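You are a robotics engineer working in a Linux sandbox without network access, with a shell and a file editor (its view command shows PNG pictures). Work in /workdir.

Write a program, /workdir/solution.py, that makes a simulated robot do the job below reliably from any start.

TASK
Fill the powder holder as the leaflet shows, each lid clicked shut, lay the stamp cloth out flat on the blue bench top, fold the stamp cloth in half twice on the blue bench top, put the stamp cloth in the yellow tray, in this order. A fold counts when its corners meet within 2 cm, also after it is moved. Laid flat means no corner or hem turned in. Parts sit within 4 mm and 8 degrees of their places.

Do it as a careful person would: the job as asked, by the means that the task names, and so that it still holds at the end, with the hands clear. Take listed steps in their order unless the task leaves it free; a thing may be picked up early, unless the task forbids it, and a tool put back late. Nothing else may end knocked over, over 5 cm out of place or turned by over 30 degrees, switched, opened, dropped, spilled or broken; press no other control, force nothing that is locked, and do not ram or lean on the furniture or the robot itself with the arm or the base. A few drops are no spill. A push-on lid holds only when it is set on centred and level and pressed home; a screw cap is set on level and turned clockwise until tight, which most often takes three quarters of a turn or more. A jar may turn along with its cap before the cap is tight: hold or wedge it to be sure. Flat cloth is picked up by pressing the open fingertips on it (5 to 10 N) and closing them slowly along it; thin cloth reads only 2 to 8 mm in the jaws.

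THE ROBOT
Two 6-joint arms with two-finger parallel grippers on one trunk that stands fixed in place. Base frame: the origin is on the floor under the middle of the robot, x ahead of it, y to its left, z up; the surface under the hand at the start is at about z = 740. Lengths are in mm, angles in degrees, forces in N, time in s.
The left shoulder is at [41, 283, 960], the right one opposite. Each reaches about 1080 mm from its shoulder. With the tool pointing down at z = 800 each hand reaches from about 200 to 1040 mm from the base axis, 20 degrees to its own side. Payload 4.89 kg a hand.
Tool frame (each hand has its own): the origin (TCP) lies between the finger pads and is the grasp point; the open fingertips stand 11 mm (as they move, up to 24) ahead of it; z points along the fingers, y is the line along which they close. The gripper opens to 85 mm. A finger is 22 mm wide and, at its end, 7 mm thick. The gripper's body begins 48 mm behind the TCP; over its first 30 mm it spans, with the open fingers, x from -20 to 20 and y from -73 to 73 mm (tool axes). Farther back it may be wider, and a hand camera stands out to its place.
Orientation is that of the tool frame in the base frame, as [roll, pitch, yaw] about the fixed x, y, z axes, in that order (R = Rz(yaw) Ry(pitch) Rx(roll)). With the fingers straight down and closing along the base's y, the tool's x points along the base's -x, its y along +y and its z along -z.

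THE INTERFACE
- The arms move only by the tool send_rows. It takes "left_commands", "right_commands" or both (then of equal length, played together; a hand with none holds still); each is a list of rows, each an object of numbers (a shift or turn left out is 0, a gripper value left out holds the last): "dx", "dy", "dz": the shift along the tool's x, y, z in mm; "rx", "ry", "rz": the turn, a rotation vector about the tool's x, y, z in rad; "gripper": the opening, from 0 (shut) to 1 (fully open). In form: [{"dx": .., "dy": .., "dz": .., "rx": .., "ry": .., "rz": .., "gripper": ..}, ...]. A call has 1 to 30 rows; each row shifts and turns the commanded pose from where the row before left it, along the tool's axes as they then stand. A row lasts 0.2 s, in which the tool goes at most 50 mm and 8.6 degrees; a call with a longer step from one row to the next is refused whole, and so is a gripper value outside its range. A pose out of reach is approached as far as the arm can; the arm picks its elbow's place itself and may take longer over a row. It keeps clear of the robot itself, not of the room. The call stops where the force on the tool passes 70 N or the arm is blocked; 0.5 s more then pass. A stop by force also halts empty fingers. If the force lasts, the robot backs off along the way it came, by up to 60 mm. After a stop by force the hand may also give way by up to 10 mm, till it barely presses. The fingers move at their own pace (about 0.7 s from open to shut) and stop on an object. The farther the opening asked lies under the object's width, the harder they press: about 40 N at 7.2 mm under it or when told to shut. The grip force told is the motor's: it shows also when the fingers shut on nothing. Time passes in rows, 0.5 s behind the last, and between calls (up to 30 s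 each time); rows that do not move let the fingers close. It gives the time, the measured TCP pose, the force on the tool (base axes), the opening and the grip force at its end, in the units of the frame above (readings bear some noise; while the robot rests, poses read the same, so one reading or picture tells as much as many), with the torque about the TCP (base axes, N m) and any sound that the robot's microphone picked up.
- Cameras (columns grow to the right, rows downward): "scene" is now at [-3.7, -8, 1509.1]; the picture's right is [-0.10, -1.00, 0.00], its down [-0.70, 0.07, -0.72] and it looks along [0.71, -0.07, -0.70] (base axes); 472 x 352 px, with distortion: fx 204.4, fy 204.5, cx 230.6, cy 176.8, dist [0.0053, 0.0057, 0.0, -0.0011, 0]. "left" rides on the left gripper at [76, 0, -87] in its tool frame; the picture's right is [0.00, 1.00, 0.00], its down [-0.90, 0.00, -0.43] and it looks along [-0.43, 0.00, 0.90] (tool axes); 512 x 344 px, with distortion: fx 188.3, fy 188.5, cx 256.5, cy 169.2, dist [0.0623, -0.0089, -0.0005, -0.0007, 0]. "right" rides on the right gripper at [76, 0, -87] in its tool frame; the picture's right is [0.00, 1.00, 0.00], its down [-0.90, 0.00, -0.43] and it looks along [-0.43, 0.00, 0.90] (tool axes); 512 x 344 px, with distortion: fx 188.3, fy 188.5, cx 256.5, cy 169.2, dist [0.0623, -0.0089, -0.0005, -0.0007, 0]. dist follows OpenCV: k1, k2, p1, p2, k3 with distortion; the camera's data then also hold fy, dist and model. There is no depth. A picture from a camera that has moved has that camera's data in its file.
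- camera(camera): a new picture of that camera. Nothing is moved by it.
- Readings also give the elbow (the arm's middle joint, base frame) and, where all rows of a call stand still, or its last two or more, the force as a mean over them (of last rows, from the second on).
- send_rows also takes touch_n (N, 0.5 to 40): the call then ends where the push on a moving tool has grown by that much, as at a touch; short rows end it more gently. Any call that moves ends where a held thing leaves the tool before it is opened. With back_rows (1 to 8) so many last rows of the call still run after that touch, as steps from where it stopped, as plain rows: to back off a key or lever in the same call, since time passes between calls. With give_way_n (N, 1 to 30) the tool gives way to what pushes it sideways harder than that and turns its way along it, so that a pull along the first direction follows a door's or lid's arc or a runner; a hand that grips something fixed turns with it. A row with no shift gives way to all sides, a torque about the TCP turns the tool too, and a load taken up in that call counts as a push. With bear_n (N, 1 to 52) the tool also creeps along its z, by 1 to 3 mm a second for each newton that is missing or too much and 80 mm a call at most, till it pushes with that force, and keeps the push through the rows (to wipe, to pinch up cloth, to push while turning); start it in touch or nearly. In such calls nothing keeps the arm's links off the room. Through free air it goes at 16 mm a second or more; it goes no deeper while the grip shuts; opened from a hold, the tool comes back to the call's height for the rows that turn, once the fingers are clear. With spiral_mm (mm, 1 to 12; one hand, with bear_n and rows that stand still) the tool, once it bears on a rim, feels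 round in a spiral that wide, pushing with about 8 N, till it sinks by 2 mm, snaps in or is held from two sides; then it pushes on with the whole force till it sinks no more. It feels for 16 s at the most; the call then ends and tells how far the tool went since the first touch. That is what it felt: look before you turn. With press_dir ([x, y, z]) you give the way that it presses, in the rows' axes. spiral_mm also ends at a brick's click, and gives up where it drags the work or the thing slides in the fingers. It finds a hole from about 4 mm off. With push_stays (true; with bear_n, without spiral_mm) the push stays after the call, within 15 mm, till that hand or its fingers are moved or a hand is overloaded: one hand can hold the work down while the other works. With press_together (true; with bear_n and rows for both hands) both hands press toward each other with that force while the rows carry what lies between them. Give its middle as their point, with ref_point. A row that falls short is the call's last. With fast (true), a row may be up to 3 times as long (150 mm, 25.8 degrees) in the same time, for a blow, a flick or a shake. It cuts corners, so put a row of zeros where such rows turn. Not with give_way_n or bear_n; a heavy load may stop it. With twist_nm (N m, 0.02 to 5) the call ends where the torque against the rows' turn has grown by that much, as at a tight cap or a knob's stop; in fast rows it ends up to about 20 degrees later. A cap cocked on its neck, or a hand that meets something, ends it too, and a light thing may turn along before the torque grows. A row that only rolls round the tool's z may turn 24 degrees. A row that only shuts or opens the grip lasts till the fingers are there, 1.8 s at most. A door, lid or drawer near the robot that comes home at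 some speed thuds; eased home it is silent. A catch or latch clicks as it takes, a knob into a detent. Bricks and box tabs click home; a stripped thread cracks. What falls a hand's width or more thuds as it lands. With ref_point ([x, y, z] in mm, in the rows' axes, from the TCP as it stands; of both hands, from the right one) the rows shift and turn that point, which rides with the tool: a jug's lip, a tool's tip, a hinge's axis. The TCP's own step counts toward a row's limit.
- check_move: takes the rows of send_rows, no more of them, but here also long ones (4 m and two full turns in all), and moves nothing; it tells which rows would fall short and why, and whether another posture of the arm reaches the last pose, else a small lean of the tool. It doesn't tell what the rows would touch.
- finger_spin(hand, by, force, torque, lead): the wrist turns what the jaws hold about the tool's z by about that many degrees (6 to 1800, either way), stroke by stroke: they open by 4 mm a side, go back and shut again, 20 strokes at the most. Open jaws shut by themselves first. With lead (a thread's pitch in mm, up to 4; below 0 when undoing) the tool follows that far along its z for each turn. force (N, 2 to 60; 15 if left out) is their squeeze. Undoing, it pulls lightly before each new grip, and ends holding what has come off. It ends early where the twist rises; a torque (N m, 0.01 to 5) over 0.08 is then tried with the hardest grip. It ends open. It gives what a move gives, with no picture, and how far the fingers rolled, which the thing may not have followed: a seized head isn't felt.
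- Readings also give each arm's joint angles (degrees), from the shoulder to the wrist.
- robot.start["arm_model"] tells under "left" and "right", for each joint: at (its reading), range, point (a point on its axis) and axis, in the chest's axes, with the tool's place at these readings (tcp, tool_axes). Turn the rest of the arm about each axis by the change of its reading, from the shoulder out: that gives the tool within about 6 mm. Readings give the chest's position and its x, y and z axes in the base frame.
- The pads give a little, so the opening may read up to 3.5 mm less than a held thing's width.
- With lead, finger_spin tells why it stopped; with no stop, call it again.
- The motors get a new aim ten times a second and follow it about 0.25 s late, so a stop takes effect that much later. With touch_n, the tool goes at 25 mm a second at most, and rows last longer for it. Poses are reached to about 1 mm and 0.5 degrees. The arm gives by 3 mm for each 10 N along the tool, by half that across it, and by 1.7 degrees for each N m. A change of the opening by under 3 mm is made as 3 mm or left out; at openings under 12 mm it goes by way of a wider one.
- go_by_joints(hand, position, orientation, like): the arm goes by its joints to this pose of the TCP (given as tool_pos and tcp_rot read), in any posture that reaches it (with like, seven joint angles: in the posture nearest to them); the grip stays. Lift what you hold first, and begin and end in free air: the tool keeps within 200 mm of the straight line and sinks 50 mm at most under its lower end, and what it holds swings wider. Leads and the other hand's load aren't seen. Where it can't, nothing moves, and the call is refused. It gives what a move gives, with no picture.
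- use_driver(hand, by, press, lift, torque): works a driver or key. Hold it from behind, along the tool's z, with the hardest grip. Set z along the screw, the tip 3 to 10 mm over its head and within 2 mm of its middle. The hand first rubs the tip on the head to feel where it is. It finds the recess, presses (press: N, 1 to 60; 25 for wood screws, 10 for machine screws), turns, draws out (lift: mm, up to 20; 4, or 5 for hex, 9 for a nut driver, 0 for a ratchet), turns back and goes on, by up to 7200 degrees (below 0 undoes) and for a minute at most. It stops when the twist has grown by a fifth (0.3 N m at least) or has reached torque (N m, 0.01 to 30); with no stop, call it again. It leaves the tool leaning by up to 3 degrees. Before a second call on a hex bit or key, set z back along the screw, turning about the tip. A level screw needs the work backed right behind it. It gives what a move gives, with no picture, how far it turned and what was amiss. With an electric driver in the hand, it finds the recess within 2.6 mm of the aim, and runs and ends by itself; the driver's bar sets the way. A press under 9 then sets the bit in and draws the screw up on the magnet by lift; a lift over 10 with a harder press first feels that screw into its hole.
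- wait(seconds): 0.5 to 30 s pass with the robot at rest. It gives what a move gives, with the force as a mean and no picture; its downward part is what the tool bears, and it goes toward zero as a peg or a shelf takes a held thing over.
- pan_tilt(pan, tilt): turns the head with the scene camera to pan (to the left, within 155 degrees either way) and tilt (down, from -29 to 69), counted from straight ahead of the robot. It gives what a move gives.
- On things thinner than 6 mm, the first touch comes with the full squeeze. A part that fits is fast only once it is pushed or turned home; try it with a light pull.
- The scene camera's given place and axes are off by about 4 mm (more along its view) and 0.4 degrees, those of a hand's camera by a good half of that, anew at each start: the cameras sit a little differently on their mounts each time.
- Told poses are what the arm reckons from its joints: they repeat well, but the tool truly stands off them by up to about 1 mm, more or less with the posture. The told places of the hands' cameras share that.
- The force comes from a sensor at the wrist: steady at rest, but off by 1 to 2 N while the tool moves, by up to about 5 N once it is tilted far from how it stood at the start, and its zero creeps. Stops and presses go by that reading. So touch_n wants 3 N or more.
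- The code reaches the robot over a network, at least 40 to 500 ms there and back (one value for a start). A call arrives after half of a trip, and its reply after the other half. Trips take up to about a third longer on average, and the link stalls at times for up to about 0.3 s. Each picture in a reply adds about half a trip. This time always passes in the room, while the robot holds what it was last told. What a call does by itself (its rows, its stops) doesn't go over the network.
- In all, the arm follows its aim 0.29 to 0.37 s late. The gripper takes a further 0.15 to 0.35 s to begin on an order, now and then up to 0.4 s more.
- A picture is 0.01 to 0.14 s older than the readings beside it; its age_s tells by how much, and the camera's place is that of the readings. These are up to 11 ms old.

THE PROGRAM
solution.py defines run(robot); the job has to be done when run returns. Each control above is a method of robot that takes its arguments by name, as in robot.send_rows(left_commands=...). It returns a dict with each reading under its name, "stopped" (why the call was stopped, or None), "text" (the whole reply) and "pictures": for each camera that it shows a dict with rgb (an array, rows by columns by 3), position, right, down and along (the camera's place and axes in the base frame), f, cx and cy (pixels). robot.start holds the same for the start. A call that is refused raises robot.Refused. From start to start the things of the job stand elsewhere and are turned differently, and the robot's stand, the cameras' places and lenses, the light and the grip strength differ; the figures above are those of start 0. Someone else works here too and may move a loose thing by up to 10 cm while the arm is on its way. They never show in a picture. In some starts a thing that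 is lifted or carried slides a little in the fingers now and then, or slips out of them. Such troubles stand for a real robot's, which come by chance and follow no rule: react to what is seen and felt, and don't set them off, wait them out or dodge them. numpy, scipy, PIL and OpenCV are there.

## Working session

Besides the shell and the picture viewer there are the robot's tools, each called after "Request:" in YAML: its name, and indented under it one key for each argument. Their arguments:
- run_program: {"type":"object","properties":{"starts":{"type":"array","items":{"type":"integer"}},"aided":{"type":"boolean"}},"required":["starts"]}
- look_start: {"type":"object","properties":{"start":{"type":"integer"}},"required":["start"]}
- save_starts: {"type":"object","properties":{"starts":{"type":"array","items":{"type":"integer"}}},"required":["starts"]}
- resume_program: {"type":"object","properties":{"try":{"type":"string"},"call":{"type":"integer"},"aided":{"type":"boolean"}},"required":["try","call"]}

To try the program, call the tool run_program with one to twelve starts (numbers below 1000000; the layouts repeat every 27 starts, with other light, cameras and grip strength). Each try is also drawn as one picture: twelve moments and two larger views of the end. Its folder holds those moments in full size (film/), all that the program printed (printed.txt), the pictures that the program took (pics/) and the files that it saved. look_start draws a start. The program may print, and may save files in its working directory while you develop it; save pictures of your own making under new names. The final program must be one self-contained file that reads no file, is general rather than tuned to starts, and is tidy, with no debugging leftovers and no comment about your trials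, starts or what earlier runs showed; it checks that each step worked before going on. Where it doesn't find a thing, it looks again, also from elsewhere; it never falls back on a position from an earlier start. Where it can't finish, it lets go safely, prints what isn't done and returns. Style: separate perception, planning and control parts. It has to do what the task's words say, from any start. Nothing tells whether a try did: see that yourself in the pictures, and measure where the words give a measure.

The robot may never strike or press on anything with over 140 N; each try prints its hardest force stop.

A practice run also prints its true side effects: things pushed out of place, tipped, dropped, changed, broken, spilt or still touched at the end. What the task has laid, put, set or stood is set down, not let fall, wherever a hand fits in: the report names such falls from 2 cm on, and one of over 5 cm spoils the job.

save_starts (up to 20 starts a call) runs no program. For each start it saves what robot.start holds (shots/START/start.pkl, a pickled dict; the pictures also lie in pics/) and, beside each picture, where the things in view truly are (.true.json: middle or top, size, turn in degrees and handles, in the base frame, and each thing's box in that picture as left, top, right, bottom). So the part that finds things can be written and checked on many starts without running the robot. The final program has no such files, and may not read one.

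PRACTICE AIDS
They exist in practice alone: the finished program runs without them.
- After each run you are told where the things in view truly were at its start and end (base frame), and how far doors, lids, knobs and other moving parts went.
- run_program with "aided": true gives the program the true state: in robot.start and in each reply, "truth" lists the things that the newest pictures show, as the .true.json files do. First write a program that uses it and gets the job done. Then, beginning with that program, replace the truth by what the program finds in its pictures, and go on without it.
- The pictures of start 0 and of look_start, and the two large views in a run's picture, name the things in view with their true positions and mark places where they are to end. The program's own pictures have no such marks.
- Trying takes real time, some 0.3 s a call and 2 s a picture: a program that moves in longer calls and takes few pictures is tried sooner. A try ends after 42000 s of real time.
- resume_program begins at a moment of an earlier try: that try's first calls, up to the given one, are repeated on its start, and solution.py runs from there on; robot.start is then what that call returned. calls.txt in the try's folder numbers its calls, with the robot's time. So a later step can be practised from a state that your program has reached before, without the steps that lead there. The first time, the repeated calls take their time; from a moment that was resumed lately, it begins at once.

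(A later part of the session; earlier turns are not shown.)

```bash
cd /workdir && cat src/g_cloth.py src/h_main.py
```

```text
# ======================================================================================
# Control: the cloth. It is slid about under pressing fingertips, and taken by its faces
# where it stands out over the bench's front edge; only an untidy cloth is pinched.
# ======================================================================================

SHEET_OVERHANG = 20.0  # a single layer would droop if it stood out farther
PACK_OVERHANG = 27.0
EDGE_GAP = 4.0
LAYER = 1.15
SHORT = 2.0  # a hem that is let go falls this much farther than it stood out of the fingers
SLACK = 8.0
LAST_PITCHES = (0, 10, 20, 30)
FACE_YAW = {hand: -90.0 * SIDE[hand] for hand in HANDS}


class ClothWork:
    """Lays the cloth flat, folds it twice and puts it in the tray."""

    def __init__(self, body, world):
        self.body, self.world = body, world
        self.line = plan_line(world, self.blocks())
        self.near = world.heap.centre
        self.folds = None  # None until the cloth has lain flat
        self.open_sides = []  # the bearing of each fold's open side
        self.doubts = np.zeros(4)  # how unlikely it is that the FAR, LEFT, NEAR or RIGHT side is a whole hem
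        self.attempts = self.hem_lays = 0
        self.chance = np.random.default_rng(0)

    def blocks(self):
        world = self.world
        return [block for block in world.blocks() if block not in (world.heap, world.tray)] + walls_of(world.tray)

    def view_from_above(self, place):
        hand = 'left' if place[1] > -70 else 'right'
        pose = np.array([max(place[0] - 10, self.world.front + 85), place[1], 1040, 0, 0, 0])
        self.body.go_alone(hand, drawn_in(hand, pose), self.blocks(), OPEN)
        return self.body.look(hand)

    def look(self):
        """Looks down on the cloth, following it until it shows whole."""
        world = self.world
        for _ in range(4):
            view = self.view_from_above(self.near)
            cloth = Cloth.seen_in(view, self.near, BENCH_Z + (7 if world.tray.gap(self.near) < 0 else 2))
            if cloth is None:
                survey(self.body, world, ['cloth'])
                self.near = world.heap.centre if world.heap else self.near
                continue
            edge = find_front(view, world.front - EDGE_ROUNDING)
            world.front = world.front if edge is None else edge + EDGE_ROUNDING
            moved, self.near = np.linalg.norm(cloth.centre - self.near), cloth.centre
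            if cloth.whole or moved < 25:
                return cloth
        raise Trouble('the cloth is not to be seen')

    def layers(self, hand):
        return round(self.body.width(hand) / LAYER)

    def touch_down(self, poses, opening):
        """Brings the fingertips to just over the bench, from where they bear down."""
        goals = {hand: self.body.parked(hand) for hand in HANDS} | {h: shifted(pose, dz=75) for h, pose in poses.items()}
        self.body.travel(goals, self.blocks(), opening, 835)
        self.body.go({h: [shifted(pose, dz=z) for z in (45, 22, 11, 6)] for h, pose in poses.items()}, step=32)

    def rise(self, hands):
        self.body.go({hand: [drawn_in(hand, shifted(self.body.pose(hand), dz=z)) for z in (12, 24, 40, 80)] for hand in hands})

    def shove(self, cloth, point, goal, turn=0.0):
        """Slides and turns the whole cloth under one hand so that `point` comes to `goal`."""
        inside = np.array([self.world.front + 48, -np.inf])
        end = np.maximum(goal + turned(np.maximum(cloth.centre, inside) - point, turn), inside)
        opening = 70 if cloth.spread > 0.4 else 50
        plan = plan_shove(point + turned(end - goal, -turn), end, turn, opening, self.blocks())
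        if plan is None:
            raise Trouble('the cloth is out of reach')
        hand, poses = plan
        self.touch_down({hand: poses[0]}, opening)
        self.body.grip([hand], before=3, bear_n=5)
        self.body.go({hand: self.body.pose(hand) + poses[1] - poses[0]}, step=10, swing=7, bear_n=5)
        self.rise([hand])
        self.near = goal + turned(cloth.centre - point, turn)
        self.open_sides = [way + turn for way in self.open_sides]

    def tow(self, cloth, ends):
        """Draws a single layer by the ends of a hem until that stands out over the edge; tells whether it could."""
        body = self.body
        goal = np.array([self.world.front - SHEET_OVERHANG, np.clip(ends[:, 1].mean(), self.line - 50, self.line + 50)])
        plan = plan_tow(ends, goal, self.blocks())
        if plan is None:
            return False
        self.touch_down(plan[0], 0)
        body.grip(HANDS, before=3, bear_n=4)
        starts = {hand: body.pose(hand) for hand in HANDS}
        goals = {hand: shifted(pose, dz=starts[hand][2] - pose[2]) for hand, pose in plan[1].items()}
        body.go(swing(starts, goals, 4), step=8, swing=5, bear_n=4)
        self.rise(HANDS)
        self.near = goal + [np.linalg.norm(cloth.centre - ends.mean(0)), 0]
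        return True

    def offer(self, cloth, side):
        """Slides that side squarely over the front edge; gives its ends and those of the opposite side, left first."""
        edge = self.world.front - (PACK_OVERHANG if self.folds else SHEET_OVERHANG)
        near, depths = cloth.side(side), cloth.sides[[side - 1, (side + 1) % 4]]
        for _ in range(3):
            if self.folds or not self.tow(cloth, near):
                self.shove(cloth, near.mean(0), np.array([edge, self.line]), wrap(-90 - bearing(near[1] - near[0])))
            cloth = self.look()
            side = cloth.side_facing([-1, 0])
            near, far = cloth.side(side), cloth.side(side + 2)[::-1]
            undrooped = (depths / np.linalg.norm(near - far, axis=1)).clip(1, 1.1)
            near = far + (near - far) * undrooped[:, None]
            if np.abs(near[:, 0] - edge).max() < 6:
                return near, far
        raise Trouble('the cloth does not slide to the edge')

    def take(self, places, splay=0.0):
        """Grips the overhanging cloth by its faces at these y; gives the fingertips' points and their pitch."""
        body = self.body
        tips = {hand: np.array([self.world.front - EDGE_GAP, y, BENCH_Z + 2]) for hand, y in places.items()}

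        def way_in(hand, pitch):
            steps = ((70, 130, 20), (60, 60, pitch - 15), (48, 8, pitch), (24, 0, pitch), (6, 0, pitch), (0, 0, pitch))
            return np.array([tip_pose(tips[hand] + [-x, 0, z], p, FACE_YAW[hand], splay) for x, z, p in steps])

        pitch = first_reachable(tips, (65, 58, 50), way_in)
        body.travel({hand: way_in(hand, pitch)[0] if hand in tips else body.parked(hand) for hand in HANDS}, self.blocks(), 50)
        body.go({hand: way_in(hand, pitch)[1:] for hand in tips}, step=40, swing=12)
        body.grip(tips, 0)
        if not all(0 < self.layers(hand) < 14 for hand in tips):
            body.grip(tips, 40)
            body.go({hand: [shifted(body.pose(hand), dx=-45, dz=z) for z in (0, 125)] for hand in tips})
            raise Trouble('the fingers missed the cloth')
        return tips, pitch

    def let_go(self, hands):
        """Opens a little and draws the fingers off the hem, which then falls flat."""
        self.body.grip(hands, 14 + max(map(self.body.width, hands)))
        poses = {hand: self.body.pose(hand) for hand in hands}
        self.body.go({hand: [drawn_in(hand, shifted(pose, *(-axes_of(pose)[:, 2] * back))) for back in (12, 24, 36, 90)]
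                      for hand, pose in poses.items()})

    def trail(self, yaws, span, length):
        """Lifts the cloth till it hangs by that length, and lays it down by drawing it in over the front edge."""
        body, front, far, hands = self.body, self.world.front, length + 8, list(yaws)

        def poses(hand, steps, pitch):
            y = self.line + SIDE[hand] * span / 2
            return np.array([tip_pose([front + x, y, BENCH_Z + z], pitch, yaws[hand]) for x, z in steps])

        def move(*steps, **options):
            pitch = first_reachable(hands, (0, 10, 20, 30, 40), lambda hand, pitch: poses(hand, steps, pitch))
            arrived = body.go({hand: poses(hand, steps, pitch) for hand in hands}, **options)
            return arrived and all(self.layers(hand) for hand in hands)

        top, over_edge = max(length, 250) + 50, False
        if len(hands) == 1:
            body.go({hand: drawn_in(hand, shifted(body.pose(hand), dz=200)) for hand in hands}, step=30)
            move((45, 410), step=30)
        else:
            body.go(swing({h: body.pose(h) for h in HANDS}, {h: poses(h, [(45, 150)], 0)[0] for h in HANDS}), step=30)
            if move((45, top), step=35):
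                span = min(span + 100, CLOTH_SIZE[0])
                move((45, top), step=4, touch_n=4)
                span = body.pose('left')[1] - body.pose('right')[1] - 6
                over_edge = move((-35, top - 15), (-35, 80), step=35)
        for _ in range(2):
            if move(*([(40, 45)] if over_edge else [(45, top), (110, top / 2)]), step=35):
                break
        for _ in range(2):
            if move((far - 22, 25), (far, 8), step=24):
                break
        self.near = np.array([front + 25 + length / 2, self.line])

    def lay_by_pinch(self, pinches, opening):
        """Pinches the cloth and lays it out from there; tells whether any of the pinches was within reach."""
        body = self.body
        pinches = [pinch._replace(cost=pinch.cost + self.chance.uniform(0, 6 * self.attempts - 6)) for pinch in pinches]
        plan = plan_lift(pinches, opening, self.world.front, self.blocks())
        if plan is None:
            return False
        pinch, poses = plan
        self.touch_down(poses, opening)
        closing = [{'dx': 0.1 * (-1) ** k, 'gripper': width / OPEN}
                   for k, width in enumerate(np.arange(opening - 5, 13, -5))]
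        body.send(dict.fromkeys(poses, [{'dz': 0.0}] * 4 + closing + [{'gripper': 0.0}, {'dz': 0.0}]), bear_n=7)
        holding = all(self.layers(hand) for hand in poses)
        if holding:
            turn, span = lift_of(pinch)
            body.go({hand: [shifted(body.pose(hand), dz=z) for z in (15, 35, 60)] for hand in poses})
            self.trail({hand: pose[3] + turn for hand, pose in poses.items()}, span, pinch.length)
            self.doubts, self.hem_lays = np.array([25.0, 0, -12, 0]), 0
        body.grip(poses, opening, before=3, bear_n=5)
        if holding:
            body.go({hand: wiped(hand, body.pose(hand), opening) for hand in poses}, step=6, bear_n=5)
        self.rise(poses)
        return True

    def lay_by_hem(self, cloth, ends):
        """Takes a hem that faces the robot by its faces, and lays the cloth out from it; tells whether it could."""
        length = length_from(ends)
        if not self.tow(cloth, ends):
            return False
        self.hem_lays += 1
        self.doubts = np.array([25.0, 0, 22 * self.hem_lays - 12, 0])
        ends = self.look().overhang(self.world.front)
        if ends is None or ends[0, 1] - ends[1, 1] < 170:
            return True
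        tips, pitch = self.take({hand: end[1] - 17 * SIDE[hand] for hand, end in zip(HANDS, ends)})
        self.doubts[[LEFT, RIGHT]] = [10 * min(self.body.width(hand), 3) - 20 for hand in HANDS]
        self.body.go({hand: [tip_pose(tips[hand] + [x, 0, z], share * pitch, FACE_YAW[hand])
                             for x, z, share in ((0, 25, 0.9), (20, 100, 0.4))] for hand in HANDS}, step=30)
        self.trail(FACE_YAW, tips['left'][1] - tips['right'][1], length - SHEET_OVERHANG - 1)
        self.let_go(HANDS)
        return True

    def spread_out(self, cloth):
        """Does the most promising thing toward a flat cloth."""
        if self.open_sides:
            self.doubts = np.where(np.arange(4) == quarter(self.open_sides[0]), -25.0, 25.0)
        way = heading(self.open_sides or [self.chance.uniform(0, 360)]).sum(0)
        self.attempts += 1
        opening = self.chance.choice([36, 44, 52]) if self.attempts > 3 else 44
        hem = best_hem(cloth, self.doubts + self.chance.uniform(0, 2 * self.attempts, 4) - self.attempts)
        if cloth.overhang(self.world.front) is not None:
            return self.shove(cloth, cloth.centre, cloth.centre + [45, 0])
        if cloth.spread < 0.285 or self.attempts % 9 == 0 or self.world.tray.gap(cloth.centre) < 0:
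            point, done = cloth.centre, self.lay_by_pinch(corner_pinches(cloth, way, opening), opening)
        elif hem is None:
            point, done = cloth.centre, self.lay_by_pinch(heap_pinches(cloth, opening), opening)
        else:
            facing, first, last = hem
            ends = cloth.outline[[first, last]]
            point, done = ends.mean(0), (facing == NEAR and not self.open_sides and self.lay_by_hem(cloth, ends)
                                         or self.lay_by_pinch(hem_pinches(cloth, first, last, opening), opening))
        if done:
            self.open_sides = []
        else:
            self.bring_near(cloth, point)

    def bring_near(self, cloth, point):
        """Slides a point of the cloth to where both hands reach it, or turns the cloth if it is there already."""
        shift = np.array([self.world.front + 25 - cloth.outline[:, 0].min(), np.clip(self.line - point[1], -170, 170)])
        self.shove(cloth, cloth.centre, cloth.centre + shift, 0 if np.linalg.norm(shift) > 30 else 50)

    def fold(self, cloth, side):
        """Carries that side of the cloth over to the opposite one."""
        near, far = self.offer(cloth, side)
        splay = np.clip((190 - (near[0, 1] - near[1, 1])) / 5, 0, 14)
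        insets = {hand: 28 if self.folds and SIDE[hand] * heading(self.open_sides[0])[1] < 0 else 18 for hand in HANDS}
        tips, pitch = self.take({hand: end[1] - insets[hand] * SIDE[hand] for hand, end in zip(HANDS, near)}, splay)
        carries = {hand: at_height(end + (tips[hand][:2] - start) * [-1, 1] - [SHORT, 0], BENCH_Z + 10) - tips[hand]
                   for hand, start, end in zip(HANDS, near, far)}

        def path(hand, last_pitch):
            points = tips[hand] + FOLD_WAY[:, :1] * carries[hand] + FOLD_WAY[:, 1:] * carries[hand][0] * UP
            pitches = np.interp(FOLD_WAY[:, 0], [0, 0.45, 0.9], [pitch, max(last_pitch, 0), last_pitch])
            return np.array([tip_pose(p, a, FACE_YAW[hand], splay) for p, a in zip(points, pitches)])

        last_pitch = first_reachable(HANDS, LAST_PITCHES, path)
        self.open_sides.append(0.0)
        self.body.go({hand: path(hand, last_pitch) for hand in HANDS}, step=18)
        self.let_go(HANDS)
        self.near = (3 * far + near).mean(0) / 4

    def sight_tray(self):
        tray = find_tray([self.view_from_above(self.world.tray.centre)], self.world.grid)
        if tray is None or tray.half.min() < 92:
            raise Trouble('the tray is not where it was')
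        self.world.tray = tray

    def stow(self, cloth, side):
        """Takes the folded cloth by a side at which its hems lie, and lays it in the tray."""
        body, hand = self.body, 'right'
        self.sight_tray()
        near, far = self.offer(cloth, side)
        tips, pitch = self.take({hand: near[:, 1].mean()})
        tip, tray = tips[hand], self.world.tray
        length = far[:, 0].mean() - tip[0]
        angles = np.array([15, 30, 50, 70, 90])
        points = arc(tip, tip + [1.8 * length, 0, 0], 0.95 * length, angles)
        lifted = [tip_pose(point, pitch * (1 - angle / 90), FACE_YAW[hand]) for point, angle in zip(points, angles)]
        body.go({hand: lifted + [shifted(lifted[-1], dz=50)]}, step=18)
        turn = (tray.turn + 45) % 90 - 45
        ahead = at_height(heading(turn), 0)
        end = at_height(tray.centre - turned((near + far).mean(0) / 2 - tip[:2], turn), BENCH_Z + 15)
        angles = np.array([90, 80, 65, 50, 35, 20, 10, 0])
        points = [end + ahead * length + UP * (length + 35), *arc(end, end + 2 * ahead * length, length - 8, angles)]

        def path(hand, first_pitch):
            pitches = np.interp([90, *angles], [0, 90], [20, first_pitch])
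            return np.array([tip_pose(point, pitch, FACE_YAW[hand], turn=turn) for point, pitch in zip(points, pitches)])

        poses = path(hand, first_reachable([hand], (0, 10, 20, 30), path))
        if body.go({hand: poses[0]}, step=22):
            body.go({hand: poses[1:]}, step=14)
        self.let_go([hand])
        self.near = tray.centre

    def advance(self):
        """Looks how far the cloth has come and takes the next step; tells whether it lies folded in the tray."""
        cloth = self.look()
        if cloth.is_flat() and (self.folds == 0 or cloth.outline[:, 0].min() > self.world.front - 6):
            self.folds, self.open_sides, self.attempts, self.hem_lays = 0, [], 0, 0
            self.fold(cloth, cloth.side_facing([-1, 0]))
        elif self.folds in (0, 1) and self.open_sides and cloth.is_folded(1, SLACK):
            self.folds, self.open_sides = 1, self.open_sides[:1]
            self.fold(cloth, cloth.side_facing([-1, 0.5], (1, 3)))
        elif self.folds in (1, 2) and cloth.is_folded(2, SLACK + 2 * (self.folds == 2)):
            self.folds = 2
            if self.world.tray.gap(cloth.outline).max() < 0:
                return True
            self.stow(cloth, cloth.side_facing(heading(self.open_sides[0])))
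        elif cloth.is_flat():
            self.shove(cloth, cloth.centre, cloth.centre + [self.world.front + 8 - cloth.outline[:, 0].min(), 0])
        else:
            self.folds = None
            self.spread_out(cloth)
        return False


# ======================================================================================
# The job.
# ======================================================================================

def clear_hands(body):
    """Lets go of whatever the hands hold where it is, and lifts them off the bench."""
    for hand in HANDS:
        pose = body.pose(hand)
        if pose[2] < SIGHT_Z - 5:
            body.grip([hand], min(body.width(hand) + 10, OPEN) if body.width(hand) > 8 else 30)
            body.go({hand: [shifted(pose, dz=15), shifted(pose, dz=SIGHT_Z + 10 - pose[2])]})


def persist(body, world, step, needed, steps):
    """Repeats a step until it tells that its work is done, with a new look at the bench after each trouble."""
    for _ in range(steps):
        try:
            if step():
                return
        except Trouble as trouble:
            print(f'Looking again, as {trouble}.')
            clear_hands(body)
            missing = survey(body, world, needed)
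            if missing:
                raise Trouble(f'the {missing[0]} is not to be found') from trouble
    raise Trouble('it did not succeed in several attempts')


def run(robot):
    body, world = Body(robot), World()
    survey(body, world)
    holder = HolderWork(body, world)
    persist(body, world, lambda: holder.slide(filling_cost(world), 0.7), ['holder'], 8)
    for part in PARTS:
        persist(body, world, lambda: holder.advance(part), ['holder', part.name], 8)
    persist(body, world, lambda: holder.slide(parking_cost(world), 0.2), ['holder'], 8)
    persist(body, world, ClothWork(body, world).advance, ['cloth'], 70)
```

Request:
run_program:
  starts: [606,607,608,609,610,611,612,613,614,615,616,623]
  aided: true

```text
start 606: the program ran to its end; ended at 1053 s after 428 calls; force stops 0; side effects: none; picture: runs/018_start606/film.png
truly, at the start (base frame, mm): powder holder middle [1042.0, -156.0, 749.0], turned 89.0 degrees; champagne powder jar middle [773.0, 110.0, 757.0], turned -142.0 degrees; white powder jar middle [830.0, 235.0, 757.0], turned 158.0 degrees; teal powder jar middle [914.0, 10.0, 757.0], turned -21.0 degrees; ruby powder jar middle [687.0, 60.0, 757.0], turned -12.0 degrees; anti static dabber middle [774.0, 39.0, 776.0], turned 45.0 degrees; powder brush middle [707.0, 306.0, 776.0], turned -161.0 degrees; gold jar lid middle [703.0, 208.0, 746.0], turned 36.0 degrees; white jar lid middle [861.0, 335.0, 746.0], turned -109.0 degrees; teal jar lid middle [795.0, 329.0, 746.0], turned -1.0 degrees; red jar lid middle [878.0, 117.0, 746.0], turned 52.0 degrees; stamp cloth middle [735.0, -97.0, 758.0], its own corners [[744.0, -26.0, 741.0], [809.0, -65.0, 741.0], [793.0, -212.0, 741.0], [618.0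, -136.0, 741.0]], 33% lying open; blue bench top top [869.0, -75.0, 740.0], turned -90.0 degrees; cloth tray top [779.0, -365.0, 744.0], turned -101.0 degrees; yellow tray middle [779.0, -365.0, 751.0], turned -101.0 degrees
truly, at the end (base frame, mm): powder holder middle [1017.0, -103.0, 749.0], turned 74.0 degrees; champagne powder jar middle [975.0, -227.0, 762.0], turned -149.0 degrees; white powder jar middle [991.0, -171.0, 762.0], turned 152.0 degrees; teal powder jar middle [1007.0, -115.0, 762.0], turned -4.0 degrees; ruby powder jar middle [1023.0, -59.0, 762.0], turned -10.0 degrees; anti static dabber middle [1035.0, -10.0, 781.0], turned 55.0 degrees; powder brush middle [1047.0, 31.0, 781.0], turned -166.0 degrees; gold jar lid middle [975.0, -227.0, 779.0], turned 22.0 degrees; white jar lid middle [991.0, -171.0, 778.0], turned -123.0 degrees; teal jar lid middle [1007.0, -115.0, 778.0], turned -7.0 degrees; red jar lid middle [1023.0, -59.0, 778.0], turned 61.0 degrees; stamp cloth middle [802.0, 20.0, 744.0], its own corners [[688.0, -125.0, 743.0], [828.0, -115.0, 743.0], [858.0, 156.0, 759.0], [704.0, 169.0, 741.0]], 76% lying open; blue bench top top [869.0, -75.0, 740.0], turned -90.0 degrees; cloth tray top [779.0, -365.0, 744.0], turned -101.0 degrees; powder leaflet middle [1039.0, 320.0, 873.0], turned -90.0 degrees; yellow tray middle [779.0, -365.0, 751.0], turned -101.0 degrees

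start 607: the program ran to its end; ended at 955 s after 435 calls; force stops 0; side effects: none; picture: runs/018_start607/film.png
truly, at the start (base frame, mm): powder holder middle [954.0, -114.0, 749.0], turned 73.0 degrees; champagne powder jar middle [752.0, 120.0, 757.0], turned -88.0 degrees; white powder jar middle [701.0, 453.0, 757.0], turned -65.0 degrees; teal powder jar middle [797.0, 310.0, 757.0], turned -160.0 degrees; ruby powder jar middle [824.0, 113.0, 757.0], turned 119.0 degrees; anti static dabber middle [734.0, 257.0, 776.0], turned -39.0 degrees; powder brush middle [700.0, 206.0, 776.0], turned -15.0 degrees; gold jar lid middle [703.0, 335.0, 746.0], turned 179.0 degrees; white jar lid middle [660.0, 94.0, 746.0], turned 173.0 degrees; teal jar lid middle [893.0, 210.0, 746.0], turned -92.0 degrees; red jar lid middle [745.0, 26.0, 746.0], turned -91.0 degrees; stamp cloth middle [726.0, -98.0, 755.0], its own corners [[740.0, -20.0, 745.0], [804.0, -58.0, 741.0], [778.0, -217.0, 741.0], [593.0, -167.0, 744.0]], 38% lying open; blue bench top top [869.0, -75.0, 740.0], turned -90.0 degrees; cloth tray top [869.0, -434.0, 744.0], turned -77.0 degrees
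truly, at the end (base frame, mm): powder holder middle [1004.0, -147.0, 749.0], turned 75.0 degrees; champagne powder jar middle [965.0, -270.0, 762.0], turned -110.0 degrees; white powder jar middle [980.0, -213.0, 762.0], turned -110.0 degrees; teal powder jar middle [995.0, -158.0, 762.0], turned 177.0 degrees; ruby powder jar middle [1010.0, -101.0, 762.0], turned 110.0 degrees; anti static dabber middle [1023.0, -54.0, 781.0], turned -54.0 degrees; powder brush middle [1033.0, -12.0, 781.0], turned -21.0 degrees; gold jar lid middle [965.0, -270.0, 778.0], turned 141.0 degrees; white jar lid middle [980.0, -213.0, 778.0], turned 152.0 degrees; teal jar lid middle [995.0, -158.0, 778.0], turned -117.0 degrees; red jar lid middle [1010.0, -101.0, 778.0], turned -90.0 degrees; stamp cloth middle [793.0, 85.0, 750.0], its own corners [[746.0, 81.0, 743.0], [894.0, 132.0, 743.0], [790.0, 82.0, 749.0], [655.0, 97.0, 761.0]], 45% lying open; blue bench top top [869.0, -75.0, 740.0], turned -90.0 degrees; cloth tray top [869.0, -434.0, 744.0], turned -77.0 degrees; powder leaflet middle [1042.0, 307.0, 873.0], turned -90.0 degrees; yellow tray middle [869.0, -434.0, 751.0], turned -77.0 degrees

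start 608: the program ran to its end; ended at 924 s after 450 calls; force stops 0; side effects: none; picture: runs/018_start608/film.png
truly, at the start (base frame, mm): powder holder middle [1022.0, -178.0, 749.0], turned 82.0 degrees; champagne powder jar middle [753.0, 328.0, 757.0], turned 65.0 degrees; white powder jar middle [896.0, 227.0, 757.0], turned -74.0 degrees; teal powder jar middle [623.0, 302.0, 757.0], turned 0.0 degrees; ruby powder jar middle [724.0, 141.0, 757.0], turned 81.0 degrees; anti static dabber middle [708.0, 467.0, 776.0], turned 28.0 degrees; powder brush middle [836.0, 388.0, 776.0], turned 20.0 degrees; gold jar lid middle [661.0, 230.0, 746.0], turned -114.0 degrees; white jar lid middle [737.0, 55.0, 746.0], turned 150.0 degrees; teal jar lid middle [655.0, 144.0, 746.0], turned 165.0 degrees; red jar lid middle [849.0, 83.0, 746.0], turned -103.0 degrees; stamp cloth middle [748.0, -110.0, 756.0], its own corners [[760.0, -41.0, 743.0], [822.0, -78.0, 741.0], [801.0, -237.0, 752.0], [634.0, -133.0, 741.0]], 34% lying open; blue bench top top [869.0, -75.0, 740.0], turned -90.0 degrees; cloth tray top [724.0, -377.0, 744.0], turned -95.0 degrees; yellow tray middle [724.0, -377.0, 751.0], turned -95.0 degrees; powder leaflet middle [1047.0, 263.0, 873.0], turned -90.0 degrees
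truly, at the end (base frame, mm): powder holder middle [1005.0, -140.0, 749.0], turned 75.0 degrees; champagne powder jar middle [965.0, -264.0, 762.0], turned 28.0 degrees; white powder jar middle [981.0, -207.0, 762.0], turned -97.0 degrees; teal powder jar middle [995.0, -152.0, 762.0], turned -28.0 degrees; ruby powder jar middle [1011.0, -95.0, 762.0], turned 74.0 degrees; anti static dabber middle [1021.0, -48.0, 781.0], turned -10.0 degrees; powder brush middle [1032.0, -7.0, 781.0], turned -2.0 degrees; gold jar lid middle [965.0, -264.0, 778.0], turned -151.0 degrees; white jar lid middle [981.0, -207.0, 778.0], turned 136.0 degrees; teal jar lid middle [995.0, -152.0, 778.0], turned 142.0 degrees; red jar lid middle [1011.0, -95.0, 778.0], turned -111.0 degrees; stamp cloth middle [822.0, -9.0, 748.0], its own corners [[690.0, -7.0, 742.0], [889.0, -87.0, 741.0], [896.0, -108.0, 741.0], [911.0, 116.0, 741.0]], 51% lying open; blue bench top top [869.0, -75.0, 740.0], turned -90.0 degrees; cloth tray top [725.0, -377.0, 744.0], turned -95.0 degrees; powder leaflet middle [1047.0, 263.0, 873.0], turned -90.0 degrees; yellow tray middle [725.0, -377.0, 751.0], turned -95.0 degrees

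start 609: the program ran to its end; ended at 1009 s after 478 calls; force stops 0; side effects: none; picture: runs/018_start609/film.png
truly, at the start (base frame, mm): powder holder middle [1035.0, -285.0, 749.0], turned 94.0 degrees; champagne powder jar middle [717.0, -60.0, 757.0], turned 95.0 degrees; white powder jar middle [632.0, 241.0, 757.0], turned -76.0 degrees; teal powder jar middle [753.0, 250.0, 757.0], turned 99.0 degrees; ruby powder jar middle [667.0, 385.0, 757.0], turned 162.0 degrees; anti static dabber middle [882.0, -157.0, 776.0], turned 108.0 degrees; powder brush middle [814.0, 13.0, 776.0], turned 62.0 degrees; gold jar lid middle [777.0, 345.0, 746.0], turned 119.0 degrees; white jar lid middle [711.0, 11.0, 746.0], turned 48.0 degrees; teal jar lid middle [757.0, 130.0, 746.0], turned -11.0 degrees; red jar lid middle [822.0, 188.0, 746.0], turned 94.0 degrees; stamp cloth middle [748.0, -210.0, 756.0], its own corners [[760.0, -141.0, 743.0], [822.0, -178.0, 741.0], [801.0, -337.0, 752.0], [634.0, -233.0, 741.0]], 34% lying open; blue bench top top [869.0, -175.0, 740.0], turned -90.0 degrees; cloth tray top [751.0, -545.0, 744.0], turned -75.0 degrees; yellow tray middle [751.0, -545.0, 751.0], turned -75.0 degrees; powder leaflet middle [1026.0, 203.0, 873.0], turned -91.0 degrees
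truly, at the end (base frame, mm): powder holder middle [981.0, -407.0, 749.0], turned 125.0 degrees; white powder jar middle [1017.0, -469.0, 762.0], turned -114.0 degrees; teal powder jar middle [983.0, -422.0, 762.0], turned 70.0 degrees; ruby powder jar middle [950.0, -375.0, 762.0], turned 132.0 degrees; anti static dabber middle [921.0, -334.0, 781.0], turned 146.0 degrees; powder brush middle [896.0, -300.0, 781.0], turned 62.0 degrees; gold jar lid middle [1050.0, -516.0, 778.0], turned 65.0 degrees; white jar lid middle [1017.0, -469.0, 778.0], turned 32.0 degrees; teal jar lid middle [983.0, -422.0, 778.0], turned -33.0 degrees; red jar lid middle [950.0, -375.0, 778.0], turned 78.0 degrees; stamp cloth middle [753.0, 10.0, 743.0], its own corners [[608.0, 131.0, 741.0], [611.0, -110.0, 741.0], [889.0, -110.0, 742.0], [899.0, 124.0, 741.0]], 93% lying open; blue bench top top [869.0, -175.0, 740.0], turned -90.0 degrees; powder leaflet middle [1026.0, 203.0, 873.0], turned -91.0 degrees
Looking again, as the hand was stopped on its way.
Looking again, as something is in the way of the fingers.

start 610: the program ran to its end; ended at 614 s after 320 calls; force stops 0; side effects: none; picture: runs/018_start610/film.png
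truly, at the start (base frame, mm): powder holder middle [959.0, -36.0, 749.0], turned -94.0 degrees; champagne powder jar middle [797.0, 99.0, 757.0], turned -18.0 degrees; white powder jar middle [706.0, 279.0, 757.0], turned -80.0 degrees; teal powder jar middle [749.0, 187.0, 757.0], turned 169.0 degrees; ruby powder jar middle [815.0, 516.0, 757.0], turned 72.0 degrees; anti static dabber middle [792.0, 344.0, 776.0], turned -93.0 degrees; powder brush middle [714.0, 111.0, 776.0], turned -127.0 degrees; gold jar lid middle [668.0, 350.0, 746.0], turned -112.0 degrees; white jar lid middle [676.0, 510.0, 746.0], turned -15.0 degrees; teal jar lid middle [789.0, 443.0, 746.0], turned -43.0 degrees; red jar lid middle [871.0, 304.0, 746.0], turned -9.0 degrees; stamp cloth middle [760.0, -99.0, 754.0], its own corners [[783.0, -14.0, 741.0], [835.0, -70.0, 741.0], [795.0, -224.0, 741.0], [619.0, -151.0, 741.0]], 37% lying open; blue bench top top [869.0, -25.0, 740.0], turned -90.0 degrees; cloth tray top [773.0, -371.0, 744.0], turned -93.0 degrees; yellow tray middle [773.0, -371.0, 751.0], turned -93.0 degrees
truly, at the end (base frame, mm): powder holder middle [784.0, 418.0, 749.0], turned -55.0 degrees; champagne powder jar middle [716.0, 527.0, 762.0], turned 13.0 degrees; white powder jar middle [749.0, 479.0, 762.0], turned -64.0 degrees; teal powder jar middle [782.0, 433.0, 762.0], turned -169.0 degrees; ruby powder jar middle [816.0, 385.0, 762.0], turned 66.0 degrees; anti static dabber middle [844.0, 344.0, 781.0], turned -93.0 degrees; powder brush middle [869.0, 310.0, 781.0], turned -109.0 degrees; gold jar lid middle [716.0, 527.0, 778.0], turned -95.0 degrees; white jar lid middle [749.0, 479.0, 778.0], turned -21.0 degrees; teal jar lid middle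 [782.0, 433.0, 778.0], turned -41.0 degrees; red jar lid middle [816.0, 385.0, 778.0], turned 0.0 degrees; stamp cloth middle [741.0, -370.0, 750.0], its own corners [[675.0, -310.0, 758.0], [684.0, -309.0, 759.0], [683.0, -304.0, 754.0], [676.0, -307.0, 758.0]], 26% lying open; blue bench top top [869.0, -25.0, 740.0], turned -90.0 degrees; cloth tray top [773.0, -371.0, 744.0], turned -93.0 degrees; yellow tray middle [773.0, -371.0, 751.0], turned -93.0 degrees

start 611: the program ran to its end; ended at 1001 s after 453 calls; force stops 0; side effects: none; picture: runs/018_start611/film.png
truly, at the start (base frame, mm): powder holder middle [993.0, -62.0, 749.0], turned 61.0 degrees; champagne powder jar middle [747.0, 310.0, 757.0], turned 110.0 degrees; white powder jar middle [675.0, 140.0, 757.0], turned -94.0 degrees; teal powder jar middle [739.0, 511.0, 757.0], turned -129.0 degrees; ruby powder jar middle [842.0, 147.0, 757.0], turned 71.0 degrees; anti static dabber middle [706.0, 208.0, 776.0], turned 11.0 degrees; powder brush middle [847.0, 228.0, 776.0], turned -121.0 degrees; gold jar lid middle [648.0, 401.0, 746.0], turned 68.0 degrees; white jar lid middle [772.0, 131.0, 746.0], turned -94.0 degrees; teal jar lid middle [829.0, 288.0, 746.0], turned 6.0 degrees; red jar lid middle [773.0, 393.0, 746.0], turned -56.0 degrees; stamp cloth middle [748.0, -60.0, 756.0], its own corners [[760.0, 9.0, 743.0], [822.0, -28.0, 741.0], [801.0, -187.0, 752.0], [634.0, -83.0, 741.0]], 34% lying open; blue bench top top [869.0, -25.0, 740.0], turned -90.0 degrees; cloth tray top [781.0, -378.0, 744.0], turned -125.0 degrees; yellow tray middle [781.0, -378.0, 751.0], turned -125.0 degrees
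truly, at the end (base frame, mm): powder holder middle [995.0, -193.0, 749.0], turned 62.0 degrees; champagne powder jar middle [928.0, -302.0, 762.0], turned 79.0 degrees; white powder jar middle [955.0, -252.0, 762.0], turned -133.0 degrees; teal powder jar middle [983.0, -202.0, 762.0], turned 172.0 degrees; anti static dabber middle [1033.0, -107.0, 781.0], turned -12.0 degrees; powder brush middle [1054.0, -69.0, 781.0], turned -145.0 degrees; gold jar lid middle [928.0, -302.0, 778.0], turned 10.0 degrees; white jar lid middle [955.0, -252.0, 778.0], turned -123.0 degrees; teal jar lid middle [983.0, -202.0, 778.0], turned -32.0 degrees; red jar lid middle [1010.0, -150.0, 778.0], turned -102.0 degrees; stamp cloth middle [790.0, 8.0, 744.0], its own corners [[824.0, 154.0, 770.0], [689.0, 151.0, 751.0], [685.0, -142.0, 741.0], [837.0, -122.0, 753.0]], 75% lying open; blue bench top top [869.0, -25.0, 740.0], turned -90.0 degrees; cloth tray top [781.0, -378.0, 744.0], turned -125.0 degrees; yellow tray middle [781.0, -378.0, 751.0], turned -125.0 degrees; powder leaflet middle [1041.0, 361.0, 873.0], turned -90.0 degrees
Looking again, as the hands are in each other's way.

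start 612: the program ran to its end; ended at 1000 s after 443 calls; force stops 0; side effects: none; picture: runs/018_start612/film.png
truly, at the start (base frame, mm): powder holder middle [951.0, -117.0, 749.0], turned -84.0 degrees; champagne powder jar middle [834.0, 448.0, 757.0], turned 158.0 degrees; white powder jar middle [713.0, 354.0, 757.0], turned -110.0 degrees; teal powder jar middle [796.0, 339.0, 757.0], turned -136.0 degrees; ruby powder jar middle [824.0, 105.0, 757.0], turned 176.0 degrees; anti static dabber middle [872.0, 243.0, 776.0], turned -109.0 degrees; powder brush middle [640.0, 351.0, 776.0], turned 102.0 degrees; gold jar lid middle [669.0, 37.0, 746.0], turned 113.0 degrees; white jar lid middle [644.0, 222.0, 746.0], turned 153.0 degrees; teal jar lid middle [663.0, 474.0, 746.0], turned -169.0 degrees; red jar lid middle [759.0, 158.0, 746.0], turned 103.0 degrees; stamp cloth middle [728.0, -161.0, 755.0], its own corners [[739.0, -93.0, 744.0], [807.0, -127.0, 741.0], [793.0, -271.0, 759.0], [675.0, -147.0, 757.0]], 26% lying open; blue bench top top [869.0, -75.0, 740.0], turned -90.0 degrees; cloth tray top [894.0, -432.0, 744.0], turned -97.0 degrees; yellow tray middle [894.0, -432.0, 751.0], turned -97.0 degrees; powder leaflet middle [1043.0, 301.0, 873.0], turned -90.0 degrees
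truly, at the end (base frame, mm): powder holder middle [1004.0, -155.0, 749.0], turned -99.0 degrees; champagne powder jar middle [1031.0, -29.0, 762.0], turned 128.0 degrees; white powder jar middle [1022.0, -86.0, 762.0], turned -139.0 degrees; teal powder jar middle [1014.0, -143.0, 762.0], turned -165.0 degrees; ruby powder jar middle [1005.0, -200.0, 762.0], turned 176.0 degrees; anti static dabber middle [996.0, -249.0, 781.0], turned -138.0 degrees; powder brush middle [988.0, -291.0, 781.0], turned 58.0 degrees; gold jar lid middle [1031.0, -29.0, 778.0], turned 121.0 degrees; white jar lid middle [1022.0, -86.0, 778.0], turned 138.0 degrees; teal jar lid middle [1014.0, -143.0, 778.0], turned 146.0 degrees; red jar lid middle [1005.0, -200.0, 778.0], turned 88.0 degrees; stamp cloth middle [807.0, 36.0, 742.0], its own corners [[877.0, -86.0, 745.0], [866.0, 148.0, 750.0], [877.0, 157.0, 742.0], [880.0, -86.0, 741.0]], 52% lying open; blue bench top top [869.0, -75.0, 740.0], turned -90.0 degrees; cloth tray top [894.0, -432.0, 744.0], turned -97.0 degrees; powder leaflet middle [1043.0, 301.0, 873.0], turned -90.0 degrees; yellow tray middle [894.0, -432.0, 751.0], turned -97.0 degrees

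start 613: the program ran to its end; ended at 782 s after 385 calls; force stops 0; side effects: none; picture: runs/018_start613/film.png
truly, at the start (base frame, mm): powder holder middle [969.0, -137.0, 749.0], turned -122.0 degrees; champagne powder jar middle [649.0, 122.0, 757.0], turned -115.0 degrees; white powder jar middle [847.0, 433.0, 757.0], turned 89.0 degrees; teal powder jar middle [744.0, 160.0, 757.0], turned -103.0 degrees; ruby powder jar middle [695.0, 301.0, 757.0], turned -26.0 degrees; anti static dabber middle [857.0, 153.0, 776.0], turned 111.0 degrees; powder brush middle [732.0, 418.0, 776.0], turned -123.0 degrees; gold jar lid middle [780.0, 43.0, 746.0], turned -140.0 degrees; white jar lid middle [779.0, 278.0, 746.0], turned -95.0 degrees; teal jar lid middle [627.0, 298.0, 746.0], turned -172.0 degrees; red jar lid middle [854.0, 241.0, 746.0], turned 130.0 degrees; stamp cloth middle [748.0, -110.0, 756.0], its own corners [[760.0, -41.0, 743.0], [822.0, -78.0, 741.0], [801.0, -237.0, 752.0], [634.0, -133.0, 741.0]], 34% lying open; blue bench top top [869.0, -75.0, 740.0], turned -90.0 degrees; cloth tray top [905.0, -445.0, 744.0], turned -65.0 degrees
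truly, at the end (base frame, mm): powder holder middle [1027.0, -74.0, 749.0], turned -105.0 degrees; champagne powder jar middle [1067.0, 48.0, 762.0], turned -113.0 degrees; white powder jar middle [1052.0, -7.0, 762.0], turned 60.0 degrees; teal powder jar middle [1037.0, -62.0, 762.0], turned -115.0 degrees; ruby powder jar middle [1023.0, -120.0, 762.0], turned -55.0 degrees; anti static dabber middle [1009.0, -168.0, 781.0], turned 111.0 degrees; powder brush middle [999.0, -209.0, 781.0], turned -169.0 degrees; gold jar lid middle [1067.0, 48.0, 778.0], turned -131.0 degrees; white jar lid middle [1052.0, -7.0, 778.0], turned -109.0 degrees; teal jar lid middle [1037.0, -62.0, 778.0], turned 166.0 degrees; red jar lid middle [1023.0, -120.0, 778.0], turned 107.0 degrees; stamp cloth middle [877.0, -460.0, 750.0], its own corners [[799.0, -429.0, 758.0], [794.0, -445.0, 757.0], [798.0, -430.0, 751.0], [800.0, -427.0, 753.0]], 26% lying open; blue bench top top [869.0, -75.0, 740.0], turned -90.0 degrees; cloth tray top [905.0, -445.0, 744.0], turned -65.0 degrees; yellow tray middle [905.0, -445.0, 751.0], turned -65.0 degrees

start 614: the program ran to its end; ended at 958 s after 477 calls; force stops 0; side effects: none; picture: runs/018_start614/film.png
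truly, at the start (base frame, mm): powder holder middle [978.0, -131.0, 749.0], turned 81.0 degrees; champagne powder jar middle [799.0, 416.0, 757.0], turned 55.0 degrees; white powder jar middle [761.0, 38.0, 757.0], turned 56.0 degrees; teal powder jar middle [859.0, 79.0, 757.0], turned 22.0 degrees; ruby powder jar middle [791.0, 324.0, 757.0], turned 11.0 degrees; anti static dabber middle [804.0, 133.0, 776.0], turned 85.0 degrees; powder brush middle [853.0, 272.0, 776.0], turned 137.0 degrees; gold jar lid middle [696.0, 201.0, 746.0], turned 166.0 degrees; white jar lid middle [727.0, 408.0, 746.0], turned 101.0 degrees; teal jar lid middle [667.0, 107.0, 746.0], turned -48.0 degrees; red jar lid middle [813.0, 191.0, 746.0], turned 8.0 degrees; stamp cloth middle [748.0, -110.0, 756.0], its own corners [[760.0, -41.0, 743.0], [822.0, -78.0, 741.0], [801.0, -237.0, 752.0], [634.0, -133.0, 741.0]], 34% lying open; blue bench top top [869.0, -75.0, 740.0], turned -90.0 degrees; cloth tray top [760.0, -362.0, 744.0], turned -81.0 degrees; yellow tray middle [760.0, -362.0, 751.0], turned -81.0 degrees
truly, at the end (base frame, mm): powder holder middle [986.0, -255.0, 749.0], turned 73.0 degrees; champagne powder jar middle [943.0, -377.0, 762.0], turned 17.0 degrees; white powder jar middle [960.0, -321.0, 762.0], turned 41.0 degrees; teal powder jar middle [976.0, -265.0, 762.0], turned 13.0 degrees; ruby powder jar middle [992.0, -210.0, 762.0], turned -10.0 degrees; anti static dabber middle [1006.0, -163.0, 781.0], turned 77.0 degrees; powder brush middle [1019.0, -122.0, 781.0], turned 121.0 degrees; gold jar lid middle [943.0, -377.0, 778.0], turned 135.0 degrees; white jar lid middle [960.0, -321.0, 778.0], turned 62.0 degrees; teal jar lid middle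 [976.0, -265.0, 778.0], turned -63.0 degrees; red jar lid middle [992.0, -210.0, 778.0], turned 5.0 degrees; stamp cloth middle [734.0, 3.0, 741.0], its own corners [[583.0, -114.0, 743.0], [592.0, 129.0, 745.0], [886.0, 122.0, 749.0], [879.0, -124.0, 741.0]], 100% lying open; blue bench top top [869.0, -75.0, 740.0], turned -90.0 degrees; cloth tray top [760.0, -362.0, 744.0], turned -81.0 degrees; powder leaflet middle [1039.0, 320.0, 873.0], turned -90.0 degrees; yellow tray middle [760.0, -362.0, 751.0], turned -81.0 degrees
Looking again, as the teal jar is not where it was.
Looking again, as the cloth does not slide to the edge.

start 615: the program ran to its end; ended at 927 s after 439 calls; force stops 0; side effects: none; picture: runs/018_start615/film.png
truly, at the start (base frame, mm): powder holder middle [946.0, -122.0, 749.0], turned 112.0 degrees; champagne powder jar middle [785.0, 164.0, 757.0], turned -97.0 degrees; white powder jar middle [647.0, 322.0, 757.0], turned 165.0 degrees; teal powder jar middle [737.0, 387.0, 757.0], turned 124.0 degrees; ruby powder jar middle [879.0, 182.0, 757.0], turned -55.0 degrees; anti static dabber middle [751.0, 30.0, 776.0], turned -108.0 degrees; powder brush middle [640.0, -38.0, 776.0], turned 96.0 degrees; gold jar lid middle [663.0, 52.0, 746.0], turned 133.0 degrees; white jar lid middle [884.0, 330.0, 746.0], turned -161.0 degrees; teal jar lid middle [651.0, 437.0, 746.0], turned 132.0 degrees; red jar lid middle [759.0, 269.0, 746.0], turned 146.0 degrees; stamp cloth middle [748.0, -110.0, 756.0], its own corners [[760.0, -41.0, 743.0], [822.0, -78.0, 741.0], [801.0, -237.0, 752.0], [634.0, -133.0, 741.0]], 34% lying open; blue bench top top [869.0, -75.0, 740.0], turned -90.0 degrees; cloth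 tray top [790.0, -438.0, 744.0], turned -97.0 degrees; yellow tray middle [790.0, -438.0, 751.0], turned -97.0 degrees; powder leaflet middle [1040.0, 314.0, 873.0], turned -90.0 degrees
truly, at the end (base frame, mm): powder holder middle [1023.0, -156.0, 749.0], turned 113.0 degrees; champagne powder jar middle [1067.0, -278.0, 762.0], turned -119.0 degrees; white powder jar middle [1045.0, -224.0, 762.0], turned 134.0 degrees; teal powder jar middle [1022.0, -171.0, 762.0], turned 94.0 degrees; ruby powder jar middle [1000.0, -117.0, 762.0], turned -63.0 degrees; anti static dabber middle [980.0, -72.0, 781.0], turned -100.0 degrees; powder brush middle [964.0, -33.0, 781.0], turned 111.0 degrees; gold jar lid middle [1067.0, -278.0, 778.0], turned 119.0 degrees; white jar lid middle [1045.0, -224.0, 778.0], turned 176.0 degrees; teal jar lid middle [1022.0, -171.0, 778.0], turned 95.0 degrees; red jar lid middle [1000.0, -117.0, 778.0], turned 131.0 degrees; stamp cloth middle [755.0, -434.0, 753.0], its own corners [[706.0, -371.0, 773.0], [683.0, -389.0, 771.0], [704.0, -371.0, 758.0], [702.0, -372.0, 765.0]], 24% lying open; blue bench top top [869.0, -75.0, 740.0], turned -90.0 degrees; cloth tray top [790.0, -438.0, 744.0], turned -97.0 degrees; yellow tray middle [790.0, -438.0, 751.0], turned -97.0 degrees

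start 616: the program ran to its end; ended at 931 s after 445 calls; force stops 0; side effects: none; picture: runs/018_start616/film.png
truly, at the start (base frame, mm): powder holder middle [960.0, -123.0, 749.0], turned -73.0 degrees; champagne powder jar middle [799.0, 81.0, 757.0], turned -115.0 degrees; white powder jar middle [633.0, 256.0, 757.0], turned 107.0 degrees; teal powder jar middle [879.0, 335.0, 757.0], turned -155.0 degrees; ruby powder jar middle [724.0, 138.0, 757.0], turned -43.0 degrees; anti static dabber middle [749.0, 494.0, 776.0], turned -18.0 degrees; powder brush middle [757.0, 321.0, 776.0], turned 156.0 degrees; gold jar lid middle [685.0, 386.0, 746.0], turned -19.0 degrees; white jar lid middle [741.0, 218.0, 746.0], turned -142.0 degrees; teal jar lid middle [825.0, 411.0, 746.0], turned 56.0 degrees; red jar lid middle [877.0, 127.0, 746.0], turned 56.0 degrees; stamp cloth middle [748.0, -110.0, 756.0], its own corners [[760.0, -41.0, 743.0], [822.0, -78.0, 741.0], [801.0, -237.0, 752.0], [634.0, -133.0, 741.0]], 34% lying open; blue bench top top [869.0, -75.0, 740.0], turned -90.0 degrees; cloth tray top [772.0, -431.0, 744.0], turned -79.0 degrees; yellow tray middle [772.0, -431.0, 751.0], turned -79.0 degrees
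truly, at the end (base frame, mm): powder holder middle [994.0, -191.0, 749.0], turned -105.0 degrees; champagne powder jar middle [1035.0, -69.0, 762.0], turned -115.0 degrees; white powder jar middle [1019.0, -125.0, 762.0], turned 92.0 degrees; teal powder jar middle [1005.0, -181.0, 762.0], turned -177.0 degrees; ruby powder jar middle [989.0, -237.0, 762.0], turned -65.0 degrees; anti static dabber middle [976.0, -284.0, 781.0], turned -63.0 degrees; powder brush middle [963.0, -326.0, 781.0], turned 119.0 degrees; gold jar lid middle [1035.0, -69.0, 778.0], turned -41.0 degrees; white jar lid middle [1019.0, -125.0, 778.0], turned -156.0 degrees; teal jar lid middle [1005.0, -181.0, 778.0], turned 26.0 degrees; red jar lid middle [989.0, -237.0, 778.0], turned 41.0 degrees; stamp cloth middle [779.0, -21.0, 750.0], its own corners [[664.0, -17.0, 747.0], [749.0, -66.0, 763.0], [873.0, 48.0, 741.0], [771.0, 110.0, 741.0]], 42% lying open; blue bench top top [869.0, -75.0, 740.0], turned -90.0 degrees; cloth tray top [772.0, -431.0, 744.0], turned -79.0 degrees; powder leaflet middle [1039.0, 320.0, 873.0], turned -90.0 degrees; yellow tray middle [772.0, -431.0, 751.0], turned -79.0 degrees

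start 623: the program ran to its end; ended at 966 s after 436 calls; force stops 0; side effects: none; picture: runs/018_start623/film.png
truly, at the start (base frame, mm): powder holder middle [931.0, -106.0, 749.0], turned 83.0 degrees; champagne powder jar middle [664.0, 135.0, 757.0], turned 100.0 degrees; white powder jar middle [780.0, 495.0, 757.0], turned 106.0 degrees; teal powder jar middle [720.0, 221.0, 757.0], turned -62.0 degrees; ruby powder jar middle [798.0, 254.0, 757.0], turned 148.0 degrees; anti static dabber middle [849.0, 447.0, 776.0], turned 2.0 degrees; powder brush middle [871.0, 169.0, 776.0], turned -76.0 degrees; gold jar lid middle [710.0, 57.0, 746.0], turned -58.0 degrees; white jar lid middle [863.0, 356.0, 746.0], turned -163.0 degrees; teal jar lid middle [693.0, 317.0, 746.0], turned -139.0 degrees; red jar lid middle [819.0, 51.0, 746.0], turned -60.0 degrees; stamp cloth middle [738.0, -131.0, 758.0], its own corners [[742.0, -59.0, 741.0], [821.0, -75.0, 741.0], [804.0, -245.0, 741.0], [646.0, -168.0, 741.0]], 34% lying open; blue bench top top [869.0, -75.0, 740.0], turned -90.0 degrees; cloth tray top [870.0, -459.0, 744.0], turned -67.0 degrees
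truly, at the end (base frame, mm): powder holder middle [1020.0, -98.0, 749.0], turned 77.0 degrees; champagne powder jar middle [984.0, -221.0, 762.0], turned 64.0 degrees; white powder jar middle [997.0, -165.0, 762.0], turned 47.0 degrees; teal powder jar middle [1011.0, -109.0, 762.0], turned -92.0 degrees; ruby powder jar middle [1024.0, -52.0, 762.0], turned 117.0 degrees; anti static dabber middle [1035.0, -4.0, 781.0], turned -43.0 degrees; powder brush middle [1045.0, 37.0, 781.0], turned -98.0 degrees; gold jar lid middle [984.0, -221.0, 778.0], turned -96.0 degrees; white jar lid middle [997.0, -165.0, 778.0], turned 174.0 degrees; teal jar lid middle [1011.0, -109.0, 778.0], turned -177.0 degrees; red jar lid middle [1024.0, -52.0, 778.0], turned -97.0 degrees; stamp cloth middle [751.0, 7.0, 741.0], its own corners [[898.0, 134.0, 743.0], [902.0, -110.0, 742.0], [607.0, -119.0, 741.0], [600.0, 124.0, 741.0]], 100% lying open; blue bench top top [869.0, -75.0, 740.0], turned -90.0 degrees; cloth tray top [870.0, -459.0, 744.0], turned -67.0 degrees; powder leaflet middle [1039.0, 320.0, 873.0], turned -90.0 degrees; yellow tray middle [870.0, -459.0, 751.0], turned -67.0 degrees
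```

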